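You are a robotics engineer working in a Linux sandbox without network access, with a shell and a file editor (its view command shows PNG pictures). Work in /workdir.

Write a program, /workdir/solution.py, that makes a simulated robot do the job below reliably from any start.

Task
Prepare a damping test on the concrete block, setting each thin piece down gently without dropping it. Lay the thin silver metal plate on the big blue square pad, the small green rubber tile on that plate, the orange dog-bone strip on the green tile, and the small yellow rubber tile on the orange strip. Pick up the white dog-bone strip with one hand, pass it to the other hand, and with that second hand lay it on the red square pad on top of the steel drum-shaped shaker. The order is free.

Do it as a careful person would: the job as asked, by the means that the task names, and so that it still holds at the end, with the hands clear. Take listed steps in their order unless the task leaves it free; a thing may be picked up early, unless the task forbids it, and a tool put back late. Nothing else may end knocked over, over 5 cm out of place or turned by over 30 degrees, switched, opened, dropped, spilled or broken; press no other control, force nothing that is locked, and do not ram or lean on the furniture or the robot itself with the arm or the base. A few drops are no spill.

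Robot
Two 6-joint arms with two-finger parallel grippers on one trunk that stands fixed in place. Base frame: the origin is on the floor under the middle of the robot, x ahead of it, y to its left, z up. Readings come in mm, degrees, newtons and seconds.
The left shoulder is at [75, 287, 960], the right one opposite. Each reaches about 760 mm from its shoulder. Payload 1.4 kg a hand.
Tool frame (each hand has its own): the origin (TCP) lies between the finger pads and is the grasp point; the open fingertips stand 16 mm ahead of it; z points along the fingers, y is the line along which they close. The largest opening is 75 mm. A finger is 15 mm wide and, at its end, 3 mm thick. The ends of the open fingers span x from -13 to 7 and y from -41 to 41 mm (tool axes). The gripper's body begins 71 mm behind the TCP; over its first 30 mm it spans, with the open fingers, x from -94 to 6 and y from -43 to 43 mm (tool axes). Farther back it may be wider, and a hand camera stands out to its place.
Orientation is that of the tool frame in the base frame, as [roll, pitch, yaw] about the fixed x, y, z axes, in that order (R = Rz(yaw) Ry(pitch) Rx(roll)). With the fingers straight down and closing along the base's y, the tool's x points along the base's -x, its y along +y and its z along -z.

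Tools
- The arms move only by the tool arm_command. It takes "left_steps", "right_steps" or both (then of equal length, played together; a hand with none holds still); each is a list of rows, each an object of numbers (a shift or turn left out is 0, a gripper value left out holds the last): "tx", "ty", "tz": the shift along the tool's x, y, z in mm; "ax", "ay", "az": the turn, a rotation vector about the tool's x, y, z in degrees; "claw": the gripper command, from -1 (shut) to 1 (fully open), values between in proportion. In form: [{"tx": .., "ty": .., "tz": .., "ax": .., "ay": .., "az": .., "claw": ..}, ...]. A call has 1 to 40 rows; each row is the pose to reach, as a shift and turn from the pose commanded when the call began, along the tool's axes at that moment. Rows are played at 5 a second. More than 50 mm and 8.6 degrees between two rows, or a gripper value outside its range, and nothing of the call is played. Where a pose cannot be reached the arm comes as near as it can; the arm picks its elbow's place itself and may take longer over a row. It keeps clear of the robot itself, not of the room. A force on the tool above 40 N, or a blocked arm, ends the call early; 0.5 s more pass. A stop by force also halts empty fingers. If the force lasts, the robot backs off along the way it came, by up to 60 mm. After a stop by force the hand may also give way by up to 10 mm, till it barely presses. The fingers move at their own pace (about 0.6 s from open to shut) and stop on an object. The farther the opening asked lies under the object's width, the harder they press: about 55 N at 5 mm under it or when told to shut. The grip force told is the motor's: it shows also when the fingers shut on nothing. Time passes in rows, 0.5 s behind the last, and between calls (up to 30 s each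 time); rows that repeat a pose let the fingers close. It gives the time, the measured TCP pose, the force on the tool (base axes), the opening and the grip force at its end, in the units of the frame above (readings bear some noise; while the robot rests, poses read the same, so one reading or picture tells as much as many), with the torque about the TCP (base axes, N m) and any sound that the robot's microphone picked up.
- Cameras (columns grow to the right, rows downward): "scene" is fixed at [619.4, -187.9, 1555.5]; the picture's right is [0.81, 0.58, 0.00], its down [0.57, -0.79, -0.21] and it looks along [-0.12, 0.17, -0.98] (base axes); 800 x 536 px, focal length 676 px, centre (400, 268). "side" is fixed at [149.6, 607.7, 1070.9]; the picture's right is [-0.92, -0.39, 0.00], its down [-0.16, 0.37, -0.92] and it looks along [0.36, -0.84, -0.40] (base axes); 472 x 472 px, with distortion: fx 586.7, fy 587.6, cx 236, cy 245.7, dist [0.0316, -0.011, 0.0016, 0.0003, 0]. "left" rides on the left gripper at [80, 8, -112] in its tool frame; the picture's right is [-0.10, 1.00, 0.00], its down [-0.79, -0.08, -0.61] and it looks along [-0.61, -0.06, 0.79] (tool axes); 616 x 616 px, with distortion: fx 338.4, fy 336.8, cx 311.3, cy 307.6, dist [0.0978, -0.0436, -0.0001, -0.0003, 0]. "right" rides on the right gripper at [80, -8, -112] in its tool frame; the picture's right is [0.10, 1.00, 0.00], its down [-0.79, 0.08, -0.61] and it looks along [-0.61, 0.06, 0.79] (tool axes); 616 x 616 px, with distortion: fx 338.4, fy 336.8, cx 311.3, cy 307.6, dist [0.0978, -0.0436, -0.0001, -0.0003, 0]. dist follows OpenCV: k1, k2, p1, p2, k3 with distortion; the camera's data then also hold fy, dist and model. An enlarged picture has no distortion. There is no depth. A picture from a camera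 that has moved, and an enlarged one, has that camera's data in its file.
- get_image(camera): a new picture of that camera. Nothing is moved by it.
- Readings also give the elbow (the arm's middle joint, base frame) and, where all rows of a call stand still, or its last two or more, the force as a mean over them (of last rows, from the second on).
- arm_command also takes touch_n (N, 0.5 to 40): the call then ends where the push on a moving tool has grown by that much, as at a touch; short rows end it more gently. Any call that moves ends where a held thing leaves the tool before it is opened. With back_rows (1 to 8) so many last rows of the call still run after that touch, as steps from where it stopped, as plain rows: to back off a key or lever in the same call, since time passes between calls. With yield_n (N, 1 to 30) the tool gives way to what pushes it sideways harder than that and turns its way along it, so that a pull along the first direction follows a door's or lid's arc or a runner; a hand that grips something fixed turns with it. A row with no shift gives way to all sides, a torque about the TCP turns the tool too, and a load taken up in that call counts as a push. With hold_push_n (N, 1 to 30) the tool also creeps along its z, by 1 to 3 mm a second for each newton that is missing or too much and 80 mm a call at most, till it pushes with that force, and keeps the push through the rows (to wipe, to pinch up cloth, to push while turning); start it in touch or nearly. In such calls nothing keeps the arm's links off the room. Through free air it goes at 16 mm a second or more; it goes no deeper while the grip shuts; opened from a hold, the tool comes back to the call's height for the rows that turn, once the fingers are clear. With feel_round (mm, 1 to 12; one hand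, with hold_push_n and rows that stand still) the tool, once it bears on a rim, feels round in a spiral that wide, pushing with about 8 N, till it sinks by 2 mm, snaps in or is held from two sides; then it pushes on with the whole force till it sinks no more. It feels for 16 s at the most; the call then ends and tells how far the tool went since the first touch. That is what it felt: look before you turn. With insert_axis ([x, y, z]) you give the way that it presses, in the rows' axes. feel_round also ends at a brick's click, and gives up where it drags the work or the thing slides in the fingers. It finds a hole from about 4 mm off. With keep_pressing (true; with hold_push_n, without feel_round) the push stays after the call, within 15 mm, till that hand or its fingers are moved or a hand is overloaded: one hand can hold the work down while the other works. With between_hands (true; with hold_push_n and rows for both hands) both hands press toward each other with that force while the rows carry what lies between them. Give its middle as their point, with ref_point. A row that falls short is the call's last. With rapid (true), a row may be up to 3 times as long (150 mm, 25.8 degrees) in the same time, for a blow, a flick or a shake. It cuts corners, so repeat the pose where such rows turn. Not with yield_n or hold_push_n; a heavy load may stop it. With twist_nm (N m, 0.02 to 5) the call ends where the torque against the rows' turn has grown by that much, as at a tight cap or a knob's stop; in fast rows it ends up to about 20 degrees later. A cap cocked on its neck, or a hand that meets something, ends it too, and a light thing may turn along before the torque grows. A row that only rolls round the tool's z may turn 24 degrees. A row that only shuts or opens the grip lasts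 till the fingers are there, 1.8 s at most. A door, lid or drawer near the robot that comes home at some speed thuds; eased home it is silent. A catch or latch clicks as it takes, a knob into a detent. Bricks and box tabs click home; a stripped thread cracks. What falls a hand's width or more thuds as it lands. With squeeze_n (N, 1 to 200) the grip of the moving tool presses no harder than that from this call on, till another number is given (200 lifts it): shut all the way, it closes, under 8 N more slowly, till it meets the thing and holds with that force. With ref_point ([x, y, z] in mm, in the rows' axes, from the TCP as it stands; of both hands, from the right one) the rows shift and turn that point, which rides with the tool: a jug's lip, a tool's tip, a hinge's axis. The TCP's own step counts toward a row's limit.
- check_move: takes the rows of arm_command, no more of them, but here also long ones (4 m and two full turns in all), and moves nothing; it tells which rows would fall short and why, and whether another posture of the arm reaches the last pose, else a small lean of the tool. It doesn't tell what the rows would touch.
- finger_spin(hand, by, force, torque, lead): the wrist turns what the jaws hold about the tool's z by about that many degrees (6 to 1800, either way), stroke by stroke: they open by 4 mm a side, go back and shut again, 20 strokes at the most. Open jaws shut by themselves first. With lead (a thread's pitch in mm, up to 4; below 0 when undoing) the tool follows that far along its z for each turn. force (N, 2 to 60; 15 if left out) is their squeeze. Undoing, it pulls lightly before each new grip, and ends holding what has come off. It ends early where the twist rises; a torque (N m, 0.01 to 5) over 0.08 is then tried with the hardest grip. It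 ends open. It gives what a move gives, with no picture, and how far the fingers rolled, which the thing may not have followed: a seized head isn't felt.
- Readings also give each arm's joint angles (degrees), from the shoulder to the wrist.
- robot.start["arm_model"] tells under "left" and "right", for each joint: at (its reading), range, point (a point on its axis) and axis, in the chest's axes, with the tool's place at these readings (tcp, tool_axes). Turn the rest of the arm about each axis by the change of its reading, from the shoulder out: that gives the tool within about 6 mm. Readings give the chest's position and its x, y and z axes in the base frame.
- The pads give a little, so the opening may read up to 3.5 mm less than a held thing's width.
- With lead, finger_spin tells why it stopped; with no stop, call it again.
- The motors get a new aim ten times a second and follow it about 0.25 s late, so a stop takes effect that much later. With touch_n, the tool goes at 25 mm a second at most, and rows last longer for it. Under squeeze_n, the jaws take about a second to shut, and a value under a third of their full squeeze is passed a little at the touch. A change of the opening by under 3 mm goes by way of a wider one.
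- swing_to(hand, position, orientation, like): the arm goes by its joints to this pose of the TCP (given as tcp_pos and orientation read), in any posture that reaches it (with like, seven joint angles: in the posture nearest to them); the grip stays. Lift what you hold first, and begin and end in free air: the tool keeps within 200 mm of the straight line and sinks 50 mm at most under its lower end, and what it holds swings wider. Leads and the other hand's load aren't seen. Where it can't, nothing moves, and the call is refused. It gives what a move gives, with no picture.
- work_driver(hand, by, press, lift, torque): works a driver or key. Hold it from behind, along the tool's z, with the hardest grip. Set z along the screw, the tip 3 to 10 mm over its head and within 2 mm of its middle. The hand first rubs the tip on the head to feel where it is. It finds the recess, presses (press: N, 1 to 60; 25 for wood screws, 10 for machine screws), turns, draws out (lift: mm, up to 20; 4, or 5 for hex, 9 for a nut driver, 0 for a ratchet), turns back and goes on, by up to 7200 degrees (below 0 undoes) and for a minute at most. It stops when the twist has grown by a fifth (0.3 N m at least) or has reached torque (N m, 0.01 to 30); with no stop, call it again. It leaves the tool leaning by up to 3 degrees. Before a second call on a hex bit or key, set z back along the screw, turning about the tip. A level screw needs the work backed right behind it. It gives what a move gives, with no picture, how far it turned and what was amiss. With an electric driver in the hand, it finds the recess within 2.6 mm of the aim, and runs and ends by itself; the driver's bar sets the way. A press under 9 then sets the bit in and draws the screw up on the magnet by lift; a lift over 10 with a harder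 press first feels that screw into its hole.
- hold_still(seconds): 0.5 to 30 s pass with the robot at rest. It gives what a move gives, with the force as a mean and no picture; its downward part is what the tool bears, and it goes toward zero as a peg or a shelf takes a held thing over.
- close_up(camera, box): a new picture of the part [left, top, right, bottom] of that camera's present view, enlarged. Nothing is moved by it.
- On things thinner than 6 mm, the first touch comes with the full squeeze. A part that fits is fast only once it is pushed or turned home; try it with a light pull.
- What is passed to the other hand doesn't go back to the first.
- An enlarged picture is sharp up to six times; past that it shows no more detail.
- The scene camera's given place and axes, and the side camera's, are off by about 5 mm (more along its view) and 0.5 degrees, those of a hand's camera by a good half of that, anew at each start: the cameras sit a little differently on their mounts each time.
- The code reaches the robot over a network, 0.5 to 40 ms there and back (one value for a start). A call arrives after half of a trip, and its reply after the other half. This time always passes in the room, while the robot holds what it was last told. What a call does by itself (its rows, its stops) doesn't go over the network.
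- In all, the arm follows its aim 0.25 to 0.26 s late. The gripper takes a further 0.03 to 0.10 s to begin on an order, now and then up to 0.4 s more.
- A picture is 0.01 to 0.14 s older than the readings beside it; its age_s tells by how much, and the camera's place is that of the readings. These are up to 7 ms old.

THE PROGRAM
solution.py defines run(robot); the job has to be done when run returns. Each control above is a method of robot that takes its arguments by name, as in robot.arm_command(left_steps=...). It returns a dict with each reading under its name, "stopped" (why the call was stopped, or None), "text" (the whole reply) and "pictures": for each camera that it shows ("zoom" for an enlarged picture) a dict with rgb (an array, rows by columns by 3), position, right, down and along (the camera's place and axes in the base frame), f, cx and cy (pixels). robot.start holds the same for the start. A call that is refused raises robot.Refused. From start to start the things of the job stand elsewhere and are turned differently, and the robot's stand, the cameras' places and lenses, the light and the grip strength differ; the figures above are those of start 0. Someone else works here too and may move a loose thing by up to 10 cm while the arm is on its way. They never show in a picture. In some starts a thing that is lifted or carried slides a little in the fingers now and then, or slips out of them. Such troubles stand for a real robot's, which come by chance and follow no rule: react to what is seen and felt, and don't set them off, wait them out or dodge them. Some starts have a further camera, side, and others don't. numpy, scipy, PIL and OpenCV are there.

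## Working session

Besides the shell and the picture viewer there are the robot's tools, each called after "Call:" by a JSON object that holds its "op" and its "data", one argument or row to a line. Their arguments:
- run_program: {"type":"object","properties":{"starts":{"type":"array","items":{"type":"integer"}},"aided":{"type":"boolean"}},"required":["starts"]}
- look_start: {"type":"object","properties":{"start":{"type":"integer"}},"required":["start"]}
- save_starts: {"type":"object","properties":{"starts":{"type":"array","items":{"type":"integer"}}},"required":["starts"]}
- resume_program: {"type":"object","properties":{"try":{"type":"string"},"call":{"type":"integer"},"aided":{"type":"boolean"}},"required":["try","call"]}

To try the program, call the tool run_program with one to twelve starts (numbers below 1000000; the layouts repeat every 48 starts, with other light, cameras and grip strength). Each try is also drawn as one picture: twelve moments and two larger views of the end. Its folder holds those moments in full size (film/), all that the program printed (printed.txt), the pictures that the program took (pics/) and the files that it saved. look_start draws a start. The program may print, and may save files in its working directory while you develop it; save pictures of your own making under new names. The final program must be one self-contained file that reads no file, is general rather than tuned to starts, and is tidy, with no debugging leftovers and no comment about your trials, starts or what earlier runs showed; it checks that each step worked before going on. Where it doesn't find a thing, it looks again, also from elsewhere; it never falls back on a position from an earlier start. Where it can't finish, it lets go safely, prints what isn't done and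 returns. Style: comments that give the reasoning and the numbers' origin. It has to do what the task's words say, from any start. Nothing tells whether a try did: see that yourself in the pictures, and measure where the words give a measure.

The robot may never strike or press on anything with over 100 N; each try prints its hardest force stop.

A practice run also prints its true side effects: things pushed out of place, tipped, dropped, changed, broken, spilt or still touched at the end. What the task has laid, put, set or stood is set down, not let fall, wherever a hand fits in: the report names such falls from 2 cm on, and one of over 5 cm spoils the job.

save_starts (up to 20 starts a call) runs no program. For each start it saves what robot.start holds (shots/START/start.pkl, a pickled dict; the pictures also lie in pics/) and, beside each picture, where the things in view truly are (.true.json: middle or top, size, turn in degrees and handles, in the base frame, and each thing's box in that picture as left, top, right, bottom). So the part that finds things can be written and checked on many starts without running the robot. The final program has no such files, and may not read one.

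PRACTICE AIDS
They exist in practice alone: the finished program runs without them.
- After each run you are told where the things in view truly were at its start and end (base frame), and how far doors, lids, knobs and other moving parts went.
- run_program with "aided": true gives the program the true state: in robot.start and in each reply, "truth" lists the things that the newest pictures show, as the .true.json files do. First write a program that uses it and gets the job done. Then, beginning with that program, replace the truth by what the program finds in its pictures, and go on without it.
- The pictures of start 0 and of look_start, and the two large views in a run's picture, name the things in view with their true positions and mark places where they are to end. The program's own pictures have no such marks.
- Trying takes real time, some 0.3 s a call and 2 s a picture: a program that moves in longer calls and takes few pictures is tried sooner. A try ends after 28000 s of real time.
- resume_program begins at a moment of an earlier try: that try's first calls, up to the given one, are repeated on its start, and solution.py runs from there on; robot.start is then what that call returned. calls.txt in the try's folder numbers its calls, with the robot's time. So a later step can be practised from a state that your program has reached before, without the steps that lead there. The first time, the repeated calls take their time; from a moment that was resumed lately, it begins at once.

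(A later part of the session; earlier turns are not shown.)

```bash
cd /workdir && wc -l src/*.py && cat src/p7_job.py
```

```text
  215 src/p1_model.py
  448 src/p2_plan.py
  500 src/p3_vision.py
  207 src/p5_arm.py
  183 src/p6_watch.py
  414 src/p7_job.py
 1967 total


# ----------------------------------------------------------------------------
# The job
# ----------------------------------------------------------------------------
STACK = ("plate", "green", "orange", "yellow")
# How far from the middle of its goal a piece may lie (mm) and still be well borne up.
LEEWAY = {"white": 28, "plate": 12, "green": 11, "orange": 10, "yellow": 12}
PATIENCE = 16  # steps spent on a piece before it is given up; it needs two or three
# Where to look for a lost piece (bench frame): all round the board, the robot's side first.
HAUNTS = ((-190, 90), (-190, -90), (-60, 225), (-110, -225), (70, 225), (40, -215))


class Job:
    def __init__(self, robot):
        self.robot = robot
        self.arms = [Arm(robot, side) for side in ("left", "right")]
        self.arms[0].partner, self.arms[1].partner = self.arms[::-1]
        self.watch = Watch(robot, self.arms)
        self.failures = {name: [] for name in GOAL}  # the grasps that have failed, and where the piece lay
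        self.spent = dict.fromkeys(GOAL, 0)
        self.hunts = dict.fromkeys(PIECES, 0)
        self.second_hand = None  # the arm that the white strip has been passed to
        self.at_work = set()  # the arms whose fingers are close to something

    @property
    def world(self):
        return self.watch.world

    def placed(self, name):
        pieces, goal = self.world.pieces, GOAL[name]
        if name not in pieces or goal not in pieces or goal in GOAL and not self.placed(goal):
            return False
        offset = pieces[name][:3, 3] - self.world.top(goal)[:3, 3]
        return abs(offset[2]) < 1 and norm(offset[:2]) < LEEWAY[name] and (name != "white" or bool(self.second_hand))

    def pile(self, name):
        """A piece and those that it has been laid on."""
        return {name} | (self.pile(GOAL[name]) if name in GOAL and self.placed(name) else set())

    def lies(self, name):
        """The pose of a piece, unless the newest picture has shown that it is not there."""
        if name in self.watch.refuted or name not in self.world.pieces:
            raise Trouble(f"the {name} piece is gone from its place")
        return self.world.pieces[name]

    def check_seen(self, name):
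        """The newest picture must have shown the piece, or those on which it lies hidden."""
        if not self.pile(name) & self.watch.confirmed:
            raise Trouble(f"the {name} piece is not to be seen in its place")

    def moved(self, name, before):
        if name not in self.world.pieces:
            return True
        change = untwist(inv(before) @ self.world.pieces[name])
        return norm(change[:3]) > 10 or abs(change[5]) > 8

    # Getting about

    def way(self, arm, tool):
        return plan_path(self.world, arm, arm.tool(), tool, max(arm.opening, arm.gape), arm.load_spheres(), arm.partner.body())

    def travel(self, arm, tool, pace=38.0):
        corners = self.way(arm, tool)
        if corners is None:
            raise Trouble(f"the {arm.side} arm has no free way")
        arm.follow(corners, pace * (0.7 if arm.load else 1))
        self.at_work.discard(arm)

    def park(self, arm):
        tool = resting_pose(self.world, arm)
        if not arm.load and norm(arm.miss(tool)[:3]) > 100:
            self.travel(arm, tool)

    # Finding things

    def begin(self):
        """Finds the rig from above, or failing that from a hand, and measures both arms against it."""
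        views = {camera: View(self.robot.start["pictures"][camera], gains) for camera, gains in self.watch.gains.items()}
        for arm in self.arms:
            arm.anchor()
        found = self.watch.survey(views["scene"])
        # The hands may hide the pad. They start above all that stands here, so they can swing aside,
        # and then lean forward to look for themselves.
        for azimuth, pitch, cameras in ((10, 80, ["scene"]), (-15, 55, ["left", "right"])):
            if not found:
                for arm, outward in zip(self.arms, (1, -1)):
                    arm.straight(arm.forward(np.array([outward * azimuth, 0, 88, pitch, 0, 0])), 30)
                views = {camera: self.watch.picture(camera) for camera in ("scene", "left", "right")}
                found = any(self.watch.survey(copy.copy(views[camera])) for camera in cameras)
        if not found:
            raise Trouble("the shaker was not found")
        for arm in self.arms:
            self.watch.look(arm, True, views[arm.side])

    def overview(self):
        for arm in self.arms:
            self.park(arm)
        for camera in ("scene", "side"):
            if camera == "scene" or camera in self.watch.gains and self.watch.missing():
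                self.watch.update(self.watch.picture(camera), FIXED_CAMERA, seeking=True)

    def hunt(self, name):
        """Looks for a piece where it was last, then with the fixed cameras, then all round the shaker."""
        self.hunts[name] += 1
        last = self.watch.last_seen.get(name)
        haunts = list(apply(self.world.bench, [(x, y, BLOCK_TOP) for x, y in HAUNTS]))
        if last is not None:
            haunts.sort(key=lambda point: norm(point[:2] - last[:2]))
        for count, point in enumerate([last, None] + haunts):
            if name in self.world.pieces:
                return
            if count == 1:
                self.overview()
            elif point is not None:
                found = vantage(self.world, [arm for arm in self.arms if not arm.load], self.world.ground(point))
                if found:
                    self.park(found[0].partner)
                    if self.way(*found) is not None:
                        self.travel(*found)
                        self.watch.look(found[0], seeking=True)
            if count == 2:
                self.watch.last_seen.pop(name, None)
        if name not in self.world.pieces:
            raise Trouble(f"the {name} piece was not found")

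    # Picking up

    def fetch(self, name):
        for lost in self.watch.missing():
            # A piece that is not needed yet could still be in the way.
            if lost in (name, GOAL[name]) or not self.hunts[lost]:
                return self.hunt(lost)
        above = [n for n in self.world.upon(name) + self.world.upon(GOAL[name]) if n != name and n in GOAL]
        if above:
            return self.clear_away(above[0])
        shunned = {key for place, key in self.failures[name] if not self.moved(name, place)}
        if name != "white":
            plan = plan_move(self.world, self.arms, name, shunned)
        else:
            # Once passed, the strip stays with the second hand if that can take it up and lay it.
            plan = self.second_hand and plan_move(self.world, [self.second_hand], name, shunned)
            if not plan:
                self.second_hand, plan = None, plan_white(self.world, self.arms, shunned)
        if not plan:
            self.failures[name].clear()
            raise Trouble(f"no hand can take the {name} piece")
        self.pick(*plan[1:])

    def clear_away(self, name):
        while self.world.upon(name):
            name = self.world.upon(name)[0]
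        picks = [(s, arm, g) for arm in self.arms for s, g in ranked_picks(self.world, name, arm)[:1]]
        if not picks:
            raise Trouble(f"the {name} piece is in the way and out of reach")
        _, arm, grasp = max(picks, key=lambda e: e[0])
        self.pick(arm, grasp)
        if arm.load:
            self.put_away(arm)

    def pick(self, arm, grasp):
        """Takes a piece, or returns empty-handed if the plan no longer suits what is seen from near by."""
        name, planned = grasp.name, self.world.pieces[grasp.name]

        def aim(height):
            return raised(self.lies(name) @ grasp.tool(), height)

        def room():
            return margin(self.world, arm, (self.world.pieces[name] @ grasp.tool())[None], grasp.opening, skip=(name,))[0]

        expected = room()
        self.park(arm.partner)
        arm.gape = grasp.opening
        self.travel(arm, standoff(self.world, arm, planned @ grasp.tool(), planned[:3, 3], grasp.opening))
        self.watch.look(arm, seeking=True)
        if self.moved(name, planned) or room() < min(expected - 0.25, 0.5):
            return
        self.failures[name].append((planned, (arm.side, grasp.heading) + grasp.key()))  # until it has worked
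        self.check_seen(name)
        if norm(arm.miss(aim(30))[:3]) > 50:
            self.travel(arm, aim(40), 25)
            self.watch.look(arm, seeking=True)
        self.at_work.add(arm)
        for attempt in range(3):
            arm.straight(aim(SIZE[name][2] + 7), 14)
            self.watch.look(arm)
            arm.settle(aim(SIZE[name][2] + 6), 2.0)
            if grasp.height or not arm.touch_down(aim(0)):  # an overhanging tab has nothing under it
                arm.straight(aim(0), 5)
            elif name in STRIPS and not grasp.lean:
                arm.relax(0.6)  # on the thin plate, or leaning, the tips must go on pressing as they close
            self.watch.look(arm)
            miss = arm.tip() - apply(aim(0), TIP)
            if norm(miss[:2]) < 5 and miss[2] < 3.5:
                break
        lay = self.lies(name)
        arm.grip(0)
        if not arm.holds(grasp.width):
            raise Trouble(f"the fingers shut to {arm.opening:.0f} mm on the {name} piece")
        self.failures[name].pop()
        arm.take(name, grasp.width, grasp.hold(inv(lay) @ arm.tool()), 0.7 + abs(grasp.lean) / 16)
        self.watch.forget(name)
        arm.follow(way_up(self.world, arm, arm.tool(), arm.width, arm.load_spheres()), 7)
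        self.at_work.discard(arm)
        self.watch.look(arm)

    # Laying down

    def choose_lay(self, arm):
        """The held piece's pose on its goal, or None."""
        name = arm.load
        lays = ranked_lays(self.world, name, arm, arm.hold, arm.width, self.world.top(GOAL[name]))
        if lays and name == "orange" and "yellow" in self.world.pieces:
            # The strip overhangs the stack, and must leave room to take the yellow tile and to lay it.
            def outlook(lay):
                plan = plan_move(self.world.changed(orange=lay[1]), self.arms, "yellow")
                return min(lay[0], 0.7) + min(plan[0], 0.6) if plan else -9
            lays = [max([lay for lay in lays if lay[0] > lays[0][0] - 0.4][:9], key=outlook)]
        return lays[0][1] if lays else None

    def lay(self, arm):
        goal = GOAL[arm.load]
        if goal not in self.world.pieces:
            return self.hunt(goal)
        planned, place = self.world.pieces[goal], self.choose_lay(arm)
        if place is None:
            return self.put_away(arm)
        on_goal = inv(planned) @ place
        self.approach(arm, place)
        if self.moved(goal, planned):
            return
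        if goal in self.watch.refuted:
            return self.watch.forget(goal)
        self.check_seen(goal)
        if arm.room(arm.inverse(self.world.pieces[goal] @ on_goal @ inv(arm.hold))) < 3:
            place = self.choose_lay(arm)  # now that the arm's error is known here
            on_goal = on_goal if place is None else inv(self.world.pieces[goal]) @ place
        self.set_down(arm, lambda: self.lies(goal) @ on_goal, goal)

    def put_away(self, arm):
        """Lays the held piece on a free part of the block, from where it can be taken anew."""
        place = free_lay(self.world, arm, arm.load, arm.hold, arm.width)
        if place is None:
            raise Trouble(f"there is no room to put the {arm.load} piece down")
        self.approach(arm, place)
        self.set_down(arm, lambda: place)

    def approach(self, arm, place):
        self.park(arm.partner)
        self.travel(arm, standoff(self.world, arm, raised(place @ inv(arm.hold), -10), place[:3, 3], arm.width,
                                  arm.load_spheres(), 28))
        self.watch.look(arm, seeking=True)

    def set_down(self, arm, place, goal=None):
        """Lowers the held piece until it is borne, and lets go. `place` tells where, by the newest pictures."""
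        name = arm.load
        rise = 0.0  # how much higher than expected the piece, or a fingertip under it, has met the surface

        def aim(height):
            return raised(place() @ inv(arm.hold), height + rise)

        def offset():
            return apply(arm.tool(), arm.hold[:3, 3]) - place()[:3, 3]

        def fits(attempt):
            """Each further go may drag what lies beneath, so ever more is allowed; but the yellow tile must
            balance on the strip's neck, which leaves 4 mm to either side."""
            across = offset() @ self.world.pieces[goal][:3, 1] if name == "yellow" and goal else 0
            return norm(offset()[:2]) < (4.5 + 1.5 * attempt if goal else 15) and abs(across) < 1.5 + 0.4 * attempt \
                and offset()[2] < 4 + rise

        if norm(arm.miss(aim(20))[:3]) > 40:
            self.travel(arm, aim(28), 25)
            self.watch.look(arm, seeking=True)
        self.at_work.add(arm)
        for attempt in range(5):
            arm.straight(aim(7), 10)
            self.watch.look(arm)
            arm.settle(aim(5), 1.2, 3)
            borne, met = arm.touch_down(aim(0)), offset()[2]
            arm.relax()
            self.watch.look(arm)
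            if borne and fits(attempt):
                break
            rise = np.clip(met, -5, 14)
        else:
            raise Trouble(f"the {name} piece did not come to rest in its place")
        lies = arm.tool() @ arm.hold
        arm.load = None
        self.watch.put(name, flat(*lies[:2, 3], place()[2, 3], yaw_of(lies)), lying(3))
        arm.grip(arm.width + 10)
        arm.straight(raised(arm.tool(), 40), 8)
        self.at_work.discard(arm)
        self.watch.look(arm, seeking=True)

    # The handover

    def hand_over(self, giver):
        taker = giver.partner
        plan = plan_handover(self.world, giver, taker, giver.hold, giver.width, second_grasps(self.world, taker))
        if plan is None:
            return self.put_away(giver)
        _, place, grasp = plan

        def aim(back):
            # The tips may go a little past the strip's underside, as the tab will overhang the pad.
            return self.lies("white") @ grasp.tool() @ pose((0, 0, 1.5 - back))

        self.park(taker)
        self.travel(giver, place @ inv(giver.hold))
        self.watch.look(giver, seeking=True)
        try:
            self.watch.put("white", giver.tool() @ giver.hold, spread(4, 4, 4, 2, 2, 3))
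            taker.gape = 44
            # From a little higher the camera sees more of the strip's face.
            self.travel(taker, raised(aim(BACK_OFF), 35 * (grasp.tilt < 60)))
            self.watch.look(taker, seeking=True)
            self.check_seen("white")
            self.at_work.add(taker)
            taker.straight(aim(20), 10)
            self.watch.look(taker)
            taker.settle(aim(18))
            taker.straight(aim(0), 6)
            self.watch.look(taker)
            taker.settle(aim(0))
            taker.grip(0)
            if not taker.holds(grasp.width):
                raise Trouble("the second hand missed the white strip")
            taker.take("white", grasp.width, grasp.hold(inv(self.world.pieces["white"]) @ taker.tool()), 1)
        finally:
            self.watch.forget("white")
        giver.load, self.second_hand, self.at_work = None, taker, {giver}
        giver.grip(giver.width + 16)
        giver.straight(giver.tool() @ pose((0, 0, -BACK_OFF)), 12)
        self.park(giver)
        self.watch.look(taker, seeking=True)

    # The whole

    def recover(self):
        """After a trouble: frees the fingers, draws the hands back and looks at what has become of things."""
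        for arm in self.arms:
            if arm.dropped:
                self.watch.forget(*arm.dropped)
            if arm.dropped or arm.adrift or arm in self.at_work:
                arm.dropped = None
                if not arm.load:
                    arm.grip(max(arm.gape, arm.opening + 12))
                if arm in self.at_work:
                    arm.straight(raised(arm.tool(), 40), 8)
                    self.at_work.discard(arm)
                if arm.adrift:
                    arm.anchor()
                self.watch.look(arm, seeking=True)

    def undone(self):
        return [name for name in ("white",) + STACK if not self.placed(name)]

    def next_piece(self):
        """A held piece; else the white strip, as no stack is in the way yet, unless it keeps failing."""
        held = [arm.load for arm in self.arms if arm.load]
        undone = self.undone()
        ready = held or [n for n in undone if GOAL[n] not in undone]
        return min((n for n in ready if self.spent[n] < PATIENCE), key=lambda n: self.spent[n] // 8, default=None)

    def step(self, name):
        self.spent[name] += 1
        self.recover()
        holder = next((arm for arm in self.arms if arm.load), None)
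        if holder is None:
            self.fetch(name)
        elif name == "white" and holder is not self.second_hand:
            self.hand_over(holder)
        elif GOAL[name] in self.undone():
            self.put_away(holder)
        else:
            self.lay(holder)

    def finish(self):
        """Empties the hands, takes them away and looks at the result."""
        self.recover()
        for arm in self.arms:
            if arm.load:
                self.put_away(arm)
        self.overview()

    def work(self):
        self.begin()
        finishes = 0
        while finishes < 6:
            name = self.next_piece()
            try:
                if name:
                    self.step(name)
                else:
                    finishes += 1
                    self.finish()
                    if not self.next_piece():
                        return
            except (Trouble, self.robot.Refused) as trouble:
                print(f"Setback: {trouble}.")


def run(robot):
    job = Job(robot)
    try:
        job.work()
    except Trouble as trouble:
        print(f"Nothing is done: {trouble}.")
        return
    for name in job.undone():
        print(f"Not done: the {name} piece does not lie on the {GOAL[name]} one.")
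    if not job.undone():
        print("Done: the stack stands on the blue pad and the white strip lies on the red pad.")
```

```bash
cd /workdir && cat src/p6_watch.py
```

```text
# ----------------------------------------------------------------------------
# Keeping track of the pieces
# ----------------------------------------------------------------------------
PIECES = ("red", "blue", "green", "yellow", "orange", "white", "plate")  # the easiest to find come first
FIXED_CAMERA = spread(8, 8, 8, 0.7, 0.7, 0.7)  # told as 5 mm and 0.5 degrees


def lying(sigma):
    """Covariance of a piece that lies flat at a known height."""
    return spread(sigma, sigma, 0, 0, 0, sigma)


class Watch:
    """The pieces' places, kept up from pictures. Every picture also measures the arm that took it."""

    def __init__(self, robot, arms):
        self.robot, self.arms = robot, arms
        self.gains = {camera: colour_gains(picture) for camera, picture in robot.start["pictures"].items()}
        self.world = None
        self.doubt = {}      # covariance of each piece's pose
        self.last_seen = {}  # where a piece was when it went missing
        self.confirmed, self.refuted = set(), set()  # the pieces that the newest picture did and did not bear out

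    def put(self, name, M, doubt):
        self.world, self.doubt[name] = self.world.changed(**{name: M}), doubt
        self.refuted.discard(name)

    def forget(self, name, near=None):
        if near is not None or name in self.world.pieces:
            self.last_seen[name] = self.world.pieces[name][:3, 3] if near is None else near
        self.world = self.world.changed(**{name: None})

    def carried(self, name):
        return any(arm.load == name for arm in self.arms)

    def missing(self):
        return [n for n in PIECES if n not in self.world.pieces and not self.carried(n)]

    def picture(self, camera):
        return View(self.robot.get_image(camera=camera)["pictures"][camera], self.gains[camera])

    def others(self, name):
        return [h for n, M in self.world.pieces.items() if n != name for h in piece_hulls(n, M, 0.5)]

    def find(self, view, name, hulls):
        """Searches for a piece on the block, the board and the other pieces: within 150 mm of where it was,
        as it may have been moved by 100, or else out to the block's corners."""
        world = self.world.changed(**{name: None})
        grounds = [world.block, world.board] + [piece_solids(n, M)[0] for n, M in world.pieces.items()]
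        middle, reach = self.last_seen.get(name, world.bench[:3, 3]), 150 if name in self.last_seen else 400
        finds = []
        for ground in grounds if name in self.last_seen else grounds[:2]:
            centre, span = (middle, reach) if ground is world.block else (ground.place[:3, 3], norm(ground.half[:2]))
            if norm(centre[:2] - middle[:2]) > reach + span:
                continue
            higher = [s for s in grounds + world.rig if s.top > ground.top + 1]

            def allowed(points):
                free = np.min([s.distance(points + (0, 0, 1)) for s in higher], 0) > 0
                return free & (ground.distance(points) < 12) & view.overlooks(points)

            # Wood could pass for the orange strip, and its grain for the edges of the others.
            board = [solid_hull(world.board, 2)] * (ground is world.block or name == "orange")
            finds.append(recognise(view, name, (*centre[:2], ground.top), span, hulls + self.others(name) + board,
                                   allowed=allowed, solids=higher))
        return max(filter(None, finds), key=lambda item: item.quality, default=None)

    def sight(self, view, name, hulls):
        """The share of a piece's edges that a picture should show, if it is near enough to tell."""
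        item = Item(name, self.world.pieces[name], None)
        item.edges(view, hulls + self.others(name))
        return item.seen * (view.pixel_size(item.pose[:3, 3]) < 2.6)

    def steady(self, view, covariance, hulls):
        """Puts the camera roughly right by the pieces that are found near their places."""
        found = {}
        for name, M in self.world.pieces.items():
            if self.sight(view, name, hulls) > 0.35:
                reach = 30 + norm(M[:3, 3] - view.camera[:3, 3]) / 12  # what 5 degrees make at that distance
                masks = hulls + [solid_hull(self.world.board, 2)] * (name == "orange")
                item = recognise(view, name, M[:3, 3], reach, masks, yaw_of(M) + np.arange(-12, 13, 6))
                if item:
                    found[name] = item.pose[:3, 3]
        align(view, covariance, {n: self.world.pieces[n][:3, 3] for n in found}, found)

    def check_load(self, view, arm, hulls):
        """Fits the held piece. Where that turns out poor it may have slid or swung, and is searched for."""
        hulls = hulls + hand_hulls(arm.tool(), arm.opening)

        def fitted(M, play, reaches):
            item = Item(arm.load, M, arm.hold_doubt + play_in_fingers(arm.hold, play))
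            fit(copy.copy(view), [item], EXACT, hulls, reaches=reaches)
            item.quality = item.count * (item.support - 0.35)  # a pose must not win by hiding its edges
            return item

        best = fitted(arm.tool() @ arm.hold, 0.4, (3.5, 2.5, 1.5, 1))
        if best.support < 0.7:
            wanted = 1.3 * best.quality + 4
            for M in search_hand(view, arm.load, arm.tool(), arm.hold, hulls):
                item = fitted(M, 1.5, (1.5, 1.5, 1, 1))
                if item.support > 0.7 and item.quality > wanted:
                    best, wanted = item, item.quality
        if best.confirmed():
            arm.hold, arm.hold_doubt = inv(arm.tool()) @ best.pose, best.covariance

    def update(self, view, covariance, arm=None, seeking=False):
        """Fits all that is known to a picture from an arm's camera or a fixed one. Seeking, it allows for
        a camera that is well off and for pieces that have been moved."""
        expected, riding = view.camera, []
        hulls = [solid_hull(s, 1) for s in self.world.rig + TRUNK]
        hulls += [h for other in self.arms if other is not arm for h in other.hulls()]
        if arm:
            riding += hand_hulls(inv(expected) @ arm.tool(), arm.opening)
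        if arm and arm.load:
            self.check_load(view, arm, hulls)
            riding += piece_hulls(arm.load, inv(expected) @ arm.tool() @ arm.hold, 1)

        def hiding():
            return hulls + [h @ inv(view.camera) for h in riding]

        def fitted():
            items = [Item(n, M, self.doubt[n] + lying(2 if seeking else 0.3)) for n, M in self.world.pieces.items()]
            items.append(Item("board", raised(self.world.bench, BLOCK_TOP), spread(1.5, 1.5, 0, 0, 0, 0.4)))
            reaches = (9, 7, 5, 3.5, 2.5, 1.5, 1)[0 if seeking else 2:]
            return items, fit(view, items, covariance, hulls, riding, reaches, expected)

        if seeking:
            self.steady(view, covariance, hiding())
        items, left = fitted()
        if seeking:
            changed = False
            for item in items[:-1]:
                if item.support < 0.65 and not self.world.upon(item.name) and not self.carried(item.name) \
                        and self.sight(view, item.name, hiding()) > 0.35:
                    changed |= self.refind(view, item, hiding())
            for name in self.missing():
                found = self.find(view, name, hiding())
                if found:
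                    self.put(name, found.pose, lying(6))
                    changed = True
            if changed:
                items, left = fitted()
        self.confirmed = {item.name for item in items if item.confirmed()}
        self.refuted = {item.name for item in items if item.seen > 0.3 and item.support < 0.25}
        if arm and self.confirmed:
            arm.learn(view.camera, left)
        for item in filter(Item.confirmed, items):
            if item.name == "board":
                self.world = World(raised(item.pose, -BLOCK_TOP), self.world.pieces)
            else:
                self.put(item.name, item.pose, item.covariance)
        return items

    def refind(self, view, item, hulls):
        """Searches for a piece that does not fit its place, and tells whether that changed anything."""
        place = self.last_seen[item.name] = self.world.pieces[item.name][:3, 3]
        if not view.overlooks(place):
            return False
        found = self.find(view, item.name, hulls)
        if found and found.seen > 0.5 and found.support > item.support + 0.15:
            self.put(item.name, found.pose, lying(6))
        elif item.support < 0.25 and item.seen > 0.6 and view.pixel_size(place) < 1.2:
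            self.forget(item.name)  # a place counts as empty only from near by
        else:
            return False
        return True

    def look(self, arm, seeking=False, view=None):
        view = view or self.picture(arm.side)
        arm.place_camera(view)
        self.update(view, arm.camera_covariance(), arm, seeking)
        return view

    def survey(self, view):
        """Finds the rig in a picture from above, and the pieces round it."""
        found = find_bench(view, [h for arm in self.arms for h in arm.hulls()])
        if found:
            self.world = World(found[0], {})
            self.put("red", found[1], lying(3))
            self.update(view, spread(1, 1, 7, 0.3, 0.3, 0.1), seeking=True)
        return bool(found)
```

```bash
cd /workdir && cat src/p5_arm.py; cat exp/debug.py
```

```text
# ----------------------------------------------------------------------------
# An arm: where it truly is, and how to bring it to a pose despite friction
# ----------------------------------------------------------------------------
class Trouble(Exception):
    """A step did not work out; the job looks again and goes on from what it sees."""


ROW_KEYS = ("tx", "ty", "tz", "ax", "ay", "az")
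# Degrees that each joint stays behind its aim through friction; refined as the arm moves.
LAG = np.array([0.22, 0.72, 0.3, 0.45, 0.35, 0.28])
# The readings' error is taken as an offset of each joint (degrees; together the 2 to 6 degrees
# at the hand) and a shift of the whole arm (mm), which also takes up the scene camera's error.
ERROR_SPREAD = (1.0, 1.0, 1.2, 2.3, 2.0, 2.0, 10, 10, 4)


def play_in_fingers(hold, amount):
    """Covariance of a held piece. It can slide along the fingers' faces and swing between them."""
    return seen_from(spread(*amount * np.array([3, 0.4, 3, 1.2, 5, 1.2])), inv(pose(TIP)) @ hold)


class Arm(Chain):
    def __init__(self, robot, side):
        super().__init__(side)
        self.robot, self.as_read, self.partner = robot, Chain(side), None
        self.read(robot.start)
        self.aim = self.q.copy()
        self.lag = np.array([-LAG, LAG])
        self.gape = 75.0  # the opening that is asked for
        self.doubt = spread(*ERROR_SPREAD)
        self.mount = inv(self.reading) @ View(robot.start["pictures"][side], 1).camera
        self.mount_errors = []
        # The held piece, the width it is gripped by, its pose in tool axes and the covariance of that.
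        self.load, self.width, self.hold, self.hold_doubt = None, None, None, None
        self.dropped = None  # a piece that has slipped out, and where
        self.adrift = True   # whether the commanded pose is unknown, as after a stop

    def read(self, reply):
        R = Rotation.from_euler("xyz", reply[self.side + "_orientation"], degrees=True).as_matrix()
        self.reading = pose(reply[self.side + "_tcp_pos"], R)
        self.q = self.as_read.inverse(self.reading)
        self.opening = reply[self.side + "_grip_width"]

    def tool(self):
        return self.forward(self.q)

    def tip(self):
        return apply(self.tool(), TIP)

    def joints_for(self, tools):
        return np.clip(self.inverse(tools), np.maximum(Q_MIN, (-180, -180, STRAIGHT + 4, -180, -180, -180)), Q_MAX)

    def holds(self, width):
        """The pads give by up to 3.5 mm."""
        return width - 4.5 < self.opening < width + 2.5

    def take(self, name, width, hold, play):
        self.load, self.width, self.hold, self.hold_doubt = name, width, hold, play_in_fingers(hold, play)

    def load_spheres(self):
        return piece_spheres(self.load, self.hold) if self.load else None

    def body(self):
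        return self.spheres(self.q, self.opening, self.load_spheres())

    def hulls(self):
        return arm_hulls(self.frames(self.q), self.opening)

    # What the hand's camera tells about the arm

    def mount_error(self):
        return np.median(self.mount_errors, 0) if self.mount_errors else np.zeros(3)

    def camera(self, change=0.0):
        return Chain(self.side, self.error + change).forward(self.q) @ pose(-self.mount_error()) @ self.mount

    def place_camera(self, view):
        """Takes the newest reading from a picture, checks the mount by the fingers in it and puts its camera right."""
        self.reading = view.camera @ inv(self.mount)
        self.q = self.as_read.inverse(self.reading)
        if not self.load and len(self.mount_errors) < 7 and self.opening > 20:
            fingers, view.camera = Fingers(pose(self.mount_error()), self.opening), self.mount
            fit(view, [fingers], EXACT, reaches=(8, 6, 4, 2.5, 1.5, 1, 0.7))
            if fingers.support > 0.7:
                self.mount_errors.append(fingers.pose[:3, 3])
        view.camera = self.camera()

    def sensitivity(self):
        return np.stack([untwist(inv(self.camera()) @ self.camera(0.01 * e)) / 0.01 for e in np.eye(9)], 1)

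    def camera_covariance(self):
        J = self.sensitivity()
        return J @ self.doubt @ J.T

    def learn(self, camera, covariance):
        """Kalman update from a fitted camera pose; the fit has already weighed it against the expected one."""
        before = self.camera_covariance()
        gain = self.doubt @ self.sensitivity().T @ inv(before)
        for _ in range(3):
            self.error = self.error + gain @ untwist(inv(self.camera()) @ camera)
        self.doubt = self.doubt - gain @ (before - covariance) @ gain.T

    # Moving

    def anchor(self):
        """Rows count from the commanded pose, which is not told; a swing to the present pose makes it known."""
        angles = Rotation.from_matrix(self.reading[:3, :3]).as_euler("xyz", degrees=True)
        self.aim = self.q
        try:
            reply = self.robot.swing_to(hand=self.side, position=self.reading[:3, 3].tolist(), orientation=angles.tolist())
            self.read(reply)
            self.adrift = bool(reply["stopped"])
        except self.robot.Refused:
            pass

    def play(self, aims):
        """Sends joint aims as rows, with more put in where a step would near the limit of 50 mm or 8.6 degrees."""
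        aims = np.vstack([self.aim, aims])
        while True:
            poses = self.as_read.forward(aims)
            steps = untwist(inv(poses[:-1]) @ poses[1:])
            long = np.flatnonzero((norm(steps[:, :3], axis=1) > 48) | (norm(steps[:, 3:], axis=1) > 8.3))
            if not len(long):
                break
            aims = np.insert(aims, long + 1, (aims[long] + aims[long + 1]) / 2, 0)
        for first in range(1, len(aims), 40):
            part, q, place = aims[first:first + 40], self.q, self.reading[:3, 3]
            rows = [dict(zip(ROW_KEYS, v.tolist()), claw=float(self.gape / 37.5 - 1))
                    for v in untwist(inv(self.as_read.forward(self.aim)) @ self.as_read.forward(part))]
            reply = self.robot.arm_command(**{self.side + "_steps": rows})
            self.read(reply)
            self.partner.read(reply)
            # Play in the gears and sag change the error: by 0.1 degrees with any move, more with a long one.
            moved = np.abs(self.q - q)
            self.doubt = self.doubt + spread(*(np.minimum(moved / 2, 0.1) + 0.008 * moved),
                                             *[0.2 + 0.006 * norm(self.reading[:3, 3] - place)] * 3)
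            stopped = reply["stopped"] or (np.abs(self.q - part[-1]).max() > 8 and "it did not follow its rows")
            self.aim = self.q.copy() if reply["stopped"] else part[-1]
            self.adrift |= bool(stopped)
            for arm in (self, self.partner):
                if arm.load and not arm.holds(arm.width):
                    arm.dropped, arm.load = (arm.load, apply(arm.tool(), arm.hold[:3, 3])), None
                    raise Trouble(f"the {arm.dropped[0]} piece slipped out of the {arm.side} hand")
            if stopped:
                raise Trouble(f"the {self.side} arm fell short: {stopped}")

    def glide(self, q, rest=True):
        """Moves through joint angles. Each joint's aim leads by its friction in the way that it is going.
        To rest, the aims are then taken back to the middle of the friction, or the joints would creep on."""
        trail = np.vstack([self.q] * 4 + [q])
        way = np.clip((q - trail[:-4]) / 0.08, -1, 1)
        aims = q + self.lag.mean(0) + way * (self.lag[1] - self.lag[0]) / 2
        self.play(np.vstack([aims, aims[-1]] + [q[-1] + self.lag.mean(0)] * rest))
        if rest:
            for j in np.flatnonzero(np.abs(q[-1] - trail[-5]) > 0.15):
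                self.lag[int(way[-1, j] > 0), j] += 0.35 * np.clip(q[-1, j] - self.q[j], -0.6, 0.6)
            self.lag = np.clip(self.lag, np.array([-LAG, LAG]) - 0.7, np.array([-LAG, LAG]) + 0.7)  # more is a touch

    def follow(self, corners, pace, rest=True):
        """Along straight legs, at most `pace` mm a row (a joint's degree counts as 4 mm), easing in and out."""
        c = np.vstack([corners[0]] + [np.linspace(a, b, 25)[1:] for a, b in zip(corners, corners[1:])])
        q = self.joints_for(from_coordinates(c))
        way = np.r_[0, np.cumsum(np.maximum(path_length(c), 4 * np.abs(np.diff(q, axis=0)).max(1)) + 1e-6)]
        speed = np.ones(int(way[-1] / pace) + 4)
        speed[:2], speed[-3:] = (0.35, 0.75), speed[-3:] * (0.75, 0.45, 0.15)
        s = way[-1] * np.cumsum(speed) / speed.sum()
        self.glide(np.stack([np.interp(s, way, angles) for angles in q.T], 1), rest)

    def straight(self, tool, pace=12.0, rest=True):
        self.follow(np.array([to_coordinates(self, M) for M in (self.tool(), tool)]), pace, rest)

    def miss(self, tool):
        """How far the fingertips are from where a pose puts them (mm, tool axes), and the turn (degrees)."""
        return untwist(inv(tool @ pose(TIP)) @ self.tool() @ pose(TIP))

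    def settle(self, tool, tolerance=1.5, tries=4):
        """The joints stick and slip by about 1 mm at the hand, so a pose may take several goes."""
        for _ in range(tries):
            miss = self.miss(tool)
            if norm(miss[:3]) < tolerance and norm(miss[3:]) < 0.7 * tolerance:
                break
            self.straight(tool)

    def touch_down(self, tool):
        """Lowers the hand to a pose, and on by 2.5 mm at a time until it no longer follows. Friction hides
        a light touch in the force reading, but the arm is so soft that this presses with only 2 or 3 N."""
        self.straight(tool, 3, rest=False)
        stalls = 0
        for depth in (2.5, 5, 7.5, 10):
            before = self.tip()[2]
            step = self.joints_for(raised(tool, -depth)) - self.joints_for(raised(tool, 2.5 - depth))
            self.play([self.aim + step / 2, self.aim + step])
            height = self.tip()[2] - apply(tool, TIP)[2]
            stalls = stalls + 1 if before - self.tip()[2] < 1 and height > 2 - depth else 0
            if stalls > (height > 2.5):  # a stall that comes early may be only a joint sticking
                return True
        return False

    def relax(self, kept=0.0):
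        """Takes back all but a share of the pressing, which would make the hand slide when the fingers move."""
        neutral = self.q + self.lag.mean(0)
        self.play([neutral + kept * (self.aim - neutral)])

    def grip(self, opening):
        self.gape = min(opening, 75)
        self.play([self.aim] * 2)
import pickle,time,traceback
np.set_printoptions(precision=1,suppress=True,linewidth=250)
def draw(view,items,hulls=(),scale=1,gamma=1):
    im=np.clip(view.rgb,0,255).astype(np.uint8).copy()
    own=[i.hulls() for i in items]
    for k,it in enumerate(items):
        it=copy.copy(it); P,T,W,lit=it.edges(view,list(hulls)+[h for j,hs in enumerate(own) if j!=k for h in hs])
        if len(P)<1: continue
        t,c=find_edges(view,it.name,P,T,W,lit,max(1,1.5*np.median(view.pixel_size(P))))
        for p,tt,cc,px in zip(P,t,c,view.pixel_size(P)):
            u=view.pixels(p); ok=cc>.3 and abs(tt)<2.2*np.hypot(.5*px,.25)
            cv2.circle(im,tuple((u*16).round().astype(int)),16,(0,255,255) if ok else (255,0,255),-1,cv2.LINE_AA,4)
    return im
class Dbg: fits=[]; held=None; n=0; calls=0; f=None; last=None; t=0; step=''; truth=None; log=[]; job=None; paths=[]
def L(*a):
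    if Dbg.f is None: Dbg.f=open('trace.txt','w')
    print(f'[{Dbg.calls:3d} {Dbg.t:5.1f}]',*a,file=Dbg.f,flush=True)
class Spy:
    def __init__(s,r): s.r=r; s.start=r.start; s.Refused=r.Refused
    def __getattr__(s,k):
        f=getattr(s.r,k)
        def g(**kw):
            Dbg.calls+=1; r=f(**kw); Dbg.t=r.get('time',Dbg.t); Dbg.truth=r.get('truth',Dbg.truth); Dbg.reply=r
            if r.get('stopped') or 'sound' in r.get('text','').lower() or 'thud' in r.get('text',''): L('  !!',k,r.get('stopped'),[l for l in r['text'].split('\n') if 'sound' in l.lower() or 'thud' in l])
            if k=='get_image':
                p=dict(r['pictures'][kw['camera']]); p['rgb']=None; Dbg.pic=p
            return r
        return g
_fit=fit
def fit(view,items,covariance,fixed=(),riding=(),*a,**k):
    Dbg.fits.append(items[0]); return _fit(view,items,covariance,fixed,riding,*a,**k)
_cl=Watch.check_load
def check_load(self,view,arm,hulls):
    Dbg.fits=[]; _cl(self,view,arm,hulls); b=max(Dbg.fits,key=lambda i:i.quality); b.rel=inv(arm.tool())@b.pose; Dbg.held=b; Dbg.nfit=(len(Dbg.fits),Dbg.fits.index(b)); Dbg.fits=[]
Watch.check_load=check_load
_update=Watch.update
def update(self,view,covariance,arm=None,seeking=False):
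    t0=time.process_time(); before=arm.tool() if arm else None; P0=dict(self.world.pieces); h0=arm.hold if arm and arm.load else None
    if arm: Dbg.log.append(pickle.dumps(dict(n=Dbg.n,call=Dbg.calls,camera=view.camera,cov=covariance,seeking=seeking,side=arm.side,pic=getattr(Dbg,'pic',None),watch={k:v for k,v in vars(self).items() if k not in('robot','arms','world')},world=(self.world.bench,self.world.pieces),arms={a.side:{k:v for k,v in vars(a).items() if k not in('robot','partner','as_read')} for a in self.arms})))
    Dbg.held=None; items=_update(self,view,covariance,arm,seeking)
    if Dbg.held is not None: Dbg.held.pose=arm.tool()@Dbg.held.rel; items=items+[Dbg.held]
    hulls=[solid_hull(s,1) for s in self.world.rig]+[h for o in self.arms if o is not arm for h in o.hulls()]+(hand_hulls(arm.tool(),arm.opening) if arm else [])
    im=draw(view,items,hulls); cv2.putText(im,f'{Dbg.n} {Dbg.step}',(4,im.shape[0]-8),0,.7,(255,255,0),2); cv2.imwrite(f'o{Dbg.n:03d}.jpg',im[...,::-1],[1,88])
    s=f'look{Dbg.n}{"S" if seeking else " "} {arm.side[0] if arm else "-"} '+' '.join(f'{"*" if i is Dbg.held else ""}{i.name[:2]}{i.support:.1f}/{i.seen:.1f}' for i in items if i.seen>.1)
    if arm: s+=f' tip{apply(arm.tool(),TIP)} d{untwist(inv(before@pose(TIP))@arm.tool()@pose(TIP))}'
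    for n,M in self.world.pieces.items():
        d=untwist(inv(P0[n])@M) if n in P0 else None
        if d is None or norm(d)>2.5: s+=f' {n[:2]}->{M[:3,3]}'+('' if d is None else f'{d}')
    s+=''.join(f' LOST {n}' for n in P0 if n not in self.world.pieces)
    if h0 is not None:
        M=arm.tool()@arm.hold; s+=f' dhold{untwist(inv(h0)@arm.hold)}'+(f' fits{Dbg.nfit}' if Dbg.nfit[0]>1 else '')
        if GOAL[arm.load] in self.world.pieces: s+=f' off{M[:3,3]-self.world.top(GOAL[arm.load])[:3,3]} lev{np.degrees(M[2,:2])}'
    L(s,'%.1fs'%(time.process_time()-t0)); Dbg.n+=1
    return items
Watch.update=update
_follow=Arm.follow
def follow(self,corners,pace,rest=True):
    _follow(self,corners,pace,rest); m=self.miss(from_coordinates(corners[-1])); r=Dbg.reply
    L(f'  move {self.side[0]} len{path_length(corners).sum():.0f} miss{from_coordinates(corners[-1])[:3,:3]@m[:3]}{m[3:]} F{np.array(r[self.side+"_ft_force"])} w{self.opening:.1f}')
Arm.follow=follow
_relax=Arm.relax
def relax(self,*a):
    t=self.tip(); _relax(self,*a); L(f'  relax {self.side[0]} by{self.tip()-t} lag{self.lag.mean(0)*10}')
Arm.relax=relax
_grip=Arm.grip
def grip(self,opening,**k):
    t=self.tool(); _grip(self,opening,**k); L(f'  grip {self.side[0]} {opening} -> {self.opening} {Dbg.reply[self.side+"_grasp_force"]}N moved{self.tool()[:3,3]-t[:3,3]}')
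Arm.grip=grip
_td=Arm.touch_down
def touch_down(self,tool,*a):
    c=Dbg.calls; r=_td(self,tool,*a); L(f'  touch {self.side[0]} borne {r} calls{Dbg.calls-c} miss{self.tip()-apply(tool,TIP)} F{np.array(Dbg.reply[self.side+"_ft_force"])}'); return r
Arm.touch_down=touch_down
_pp=plan_path
def plan_path(world,arm,start,goal,opening,load=None,other=None):
    t0=time.process_time(); r=_pp(world,arm,start,goal,opening,load,other); dt=time.process_time()-t0
    Dbg.paths.append(pickle.dumps((world.bench,world.pieces,arm.side,arm.error,start,goal,opening,load,other)))
    if r is None: L(f'  path NONE {dt:.1f}s'); return r
    q=arm.inverse(from_coordinates(np.vstack([np.linspace(a,b,15) for a,b in zip(r,r[1:])]))); g=np.array(world.gaps(arm,q,opening,load,(),other))
    L(f'  path least{g.min():.0f} {dt:.1f}s kind{g.min(1).argmin()} ends{g[:,0].min():.0f},{g[:,-1].min():.0f}'); return r
def wrapjob(name):
    f=getattr(Job,name)
    def g(self,*a,**k):
        old=Dbg.step; Dbg.step=name+' '+' '.join(x if isinstance(x,str) else x.name if isinstance(x,Grasp) else (x.load or '') if isinstance(x,Arm) else '' for x in a)
        L('==',Dbg.step,*[x.side for x in a if isinstance(x,Arm)],*[{k:float(v) for k,v in vars(x).items() if k in('heading','along','tilt','lean','skew')} for x in a if isinstance(x,Grasp)])
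        try: return f(self,*a,**k)
        except Trouble as e: L('TROUBLE',e); raise
        finally: Dbg.step=old
    setattr(Job,name,g)
for _n in('pick','lay','hand_over','hunt','put_away','clear_away','finish'):
    if hasattr(Job,_n): wrapjob(_n)
_ph=plan_handover
def plan_handover(*a):
    r=_ph(*a)
    if Dbg.step.startswith('hand'): L('  handover',r and (round(r[0],2),r[1][:3,3],round(yaw_of(r[1])),r[2].heading,r[2].along,r[2].tilt))
    return r
_print=print
def print(*a,**k):
    _print(*a,**k)
    if 'file' not in k: L('PRINT',*a)
_run=run
def run(robot):
    try: _run(Spy(robot))
    except Exception: L(traceback.format_exc()); print([l[:150] for l in traceback.format_exc().split('\n') if '^^' not in l][-5:])
    finally: pickle.dump(Dbg.log,open('looks.pkl','wb')); pickle.dump(Dbg.paths,open('paths.pkl','wb')); print('calls',Dbg.calls,'looks',Dbg.n,'cpu %.0f'%time.process_time())
```

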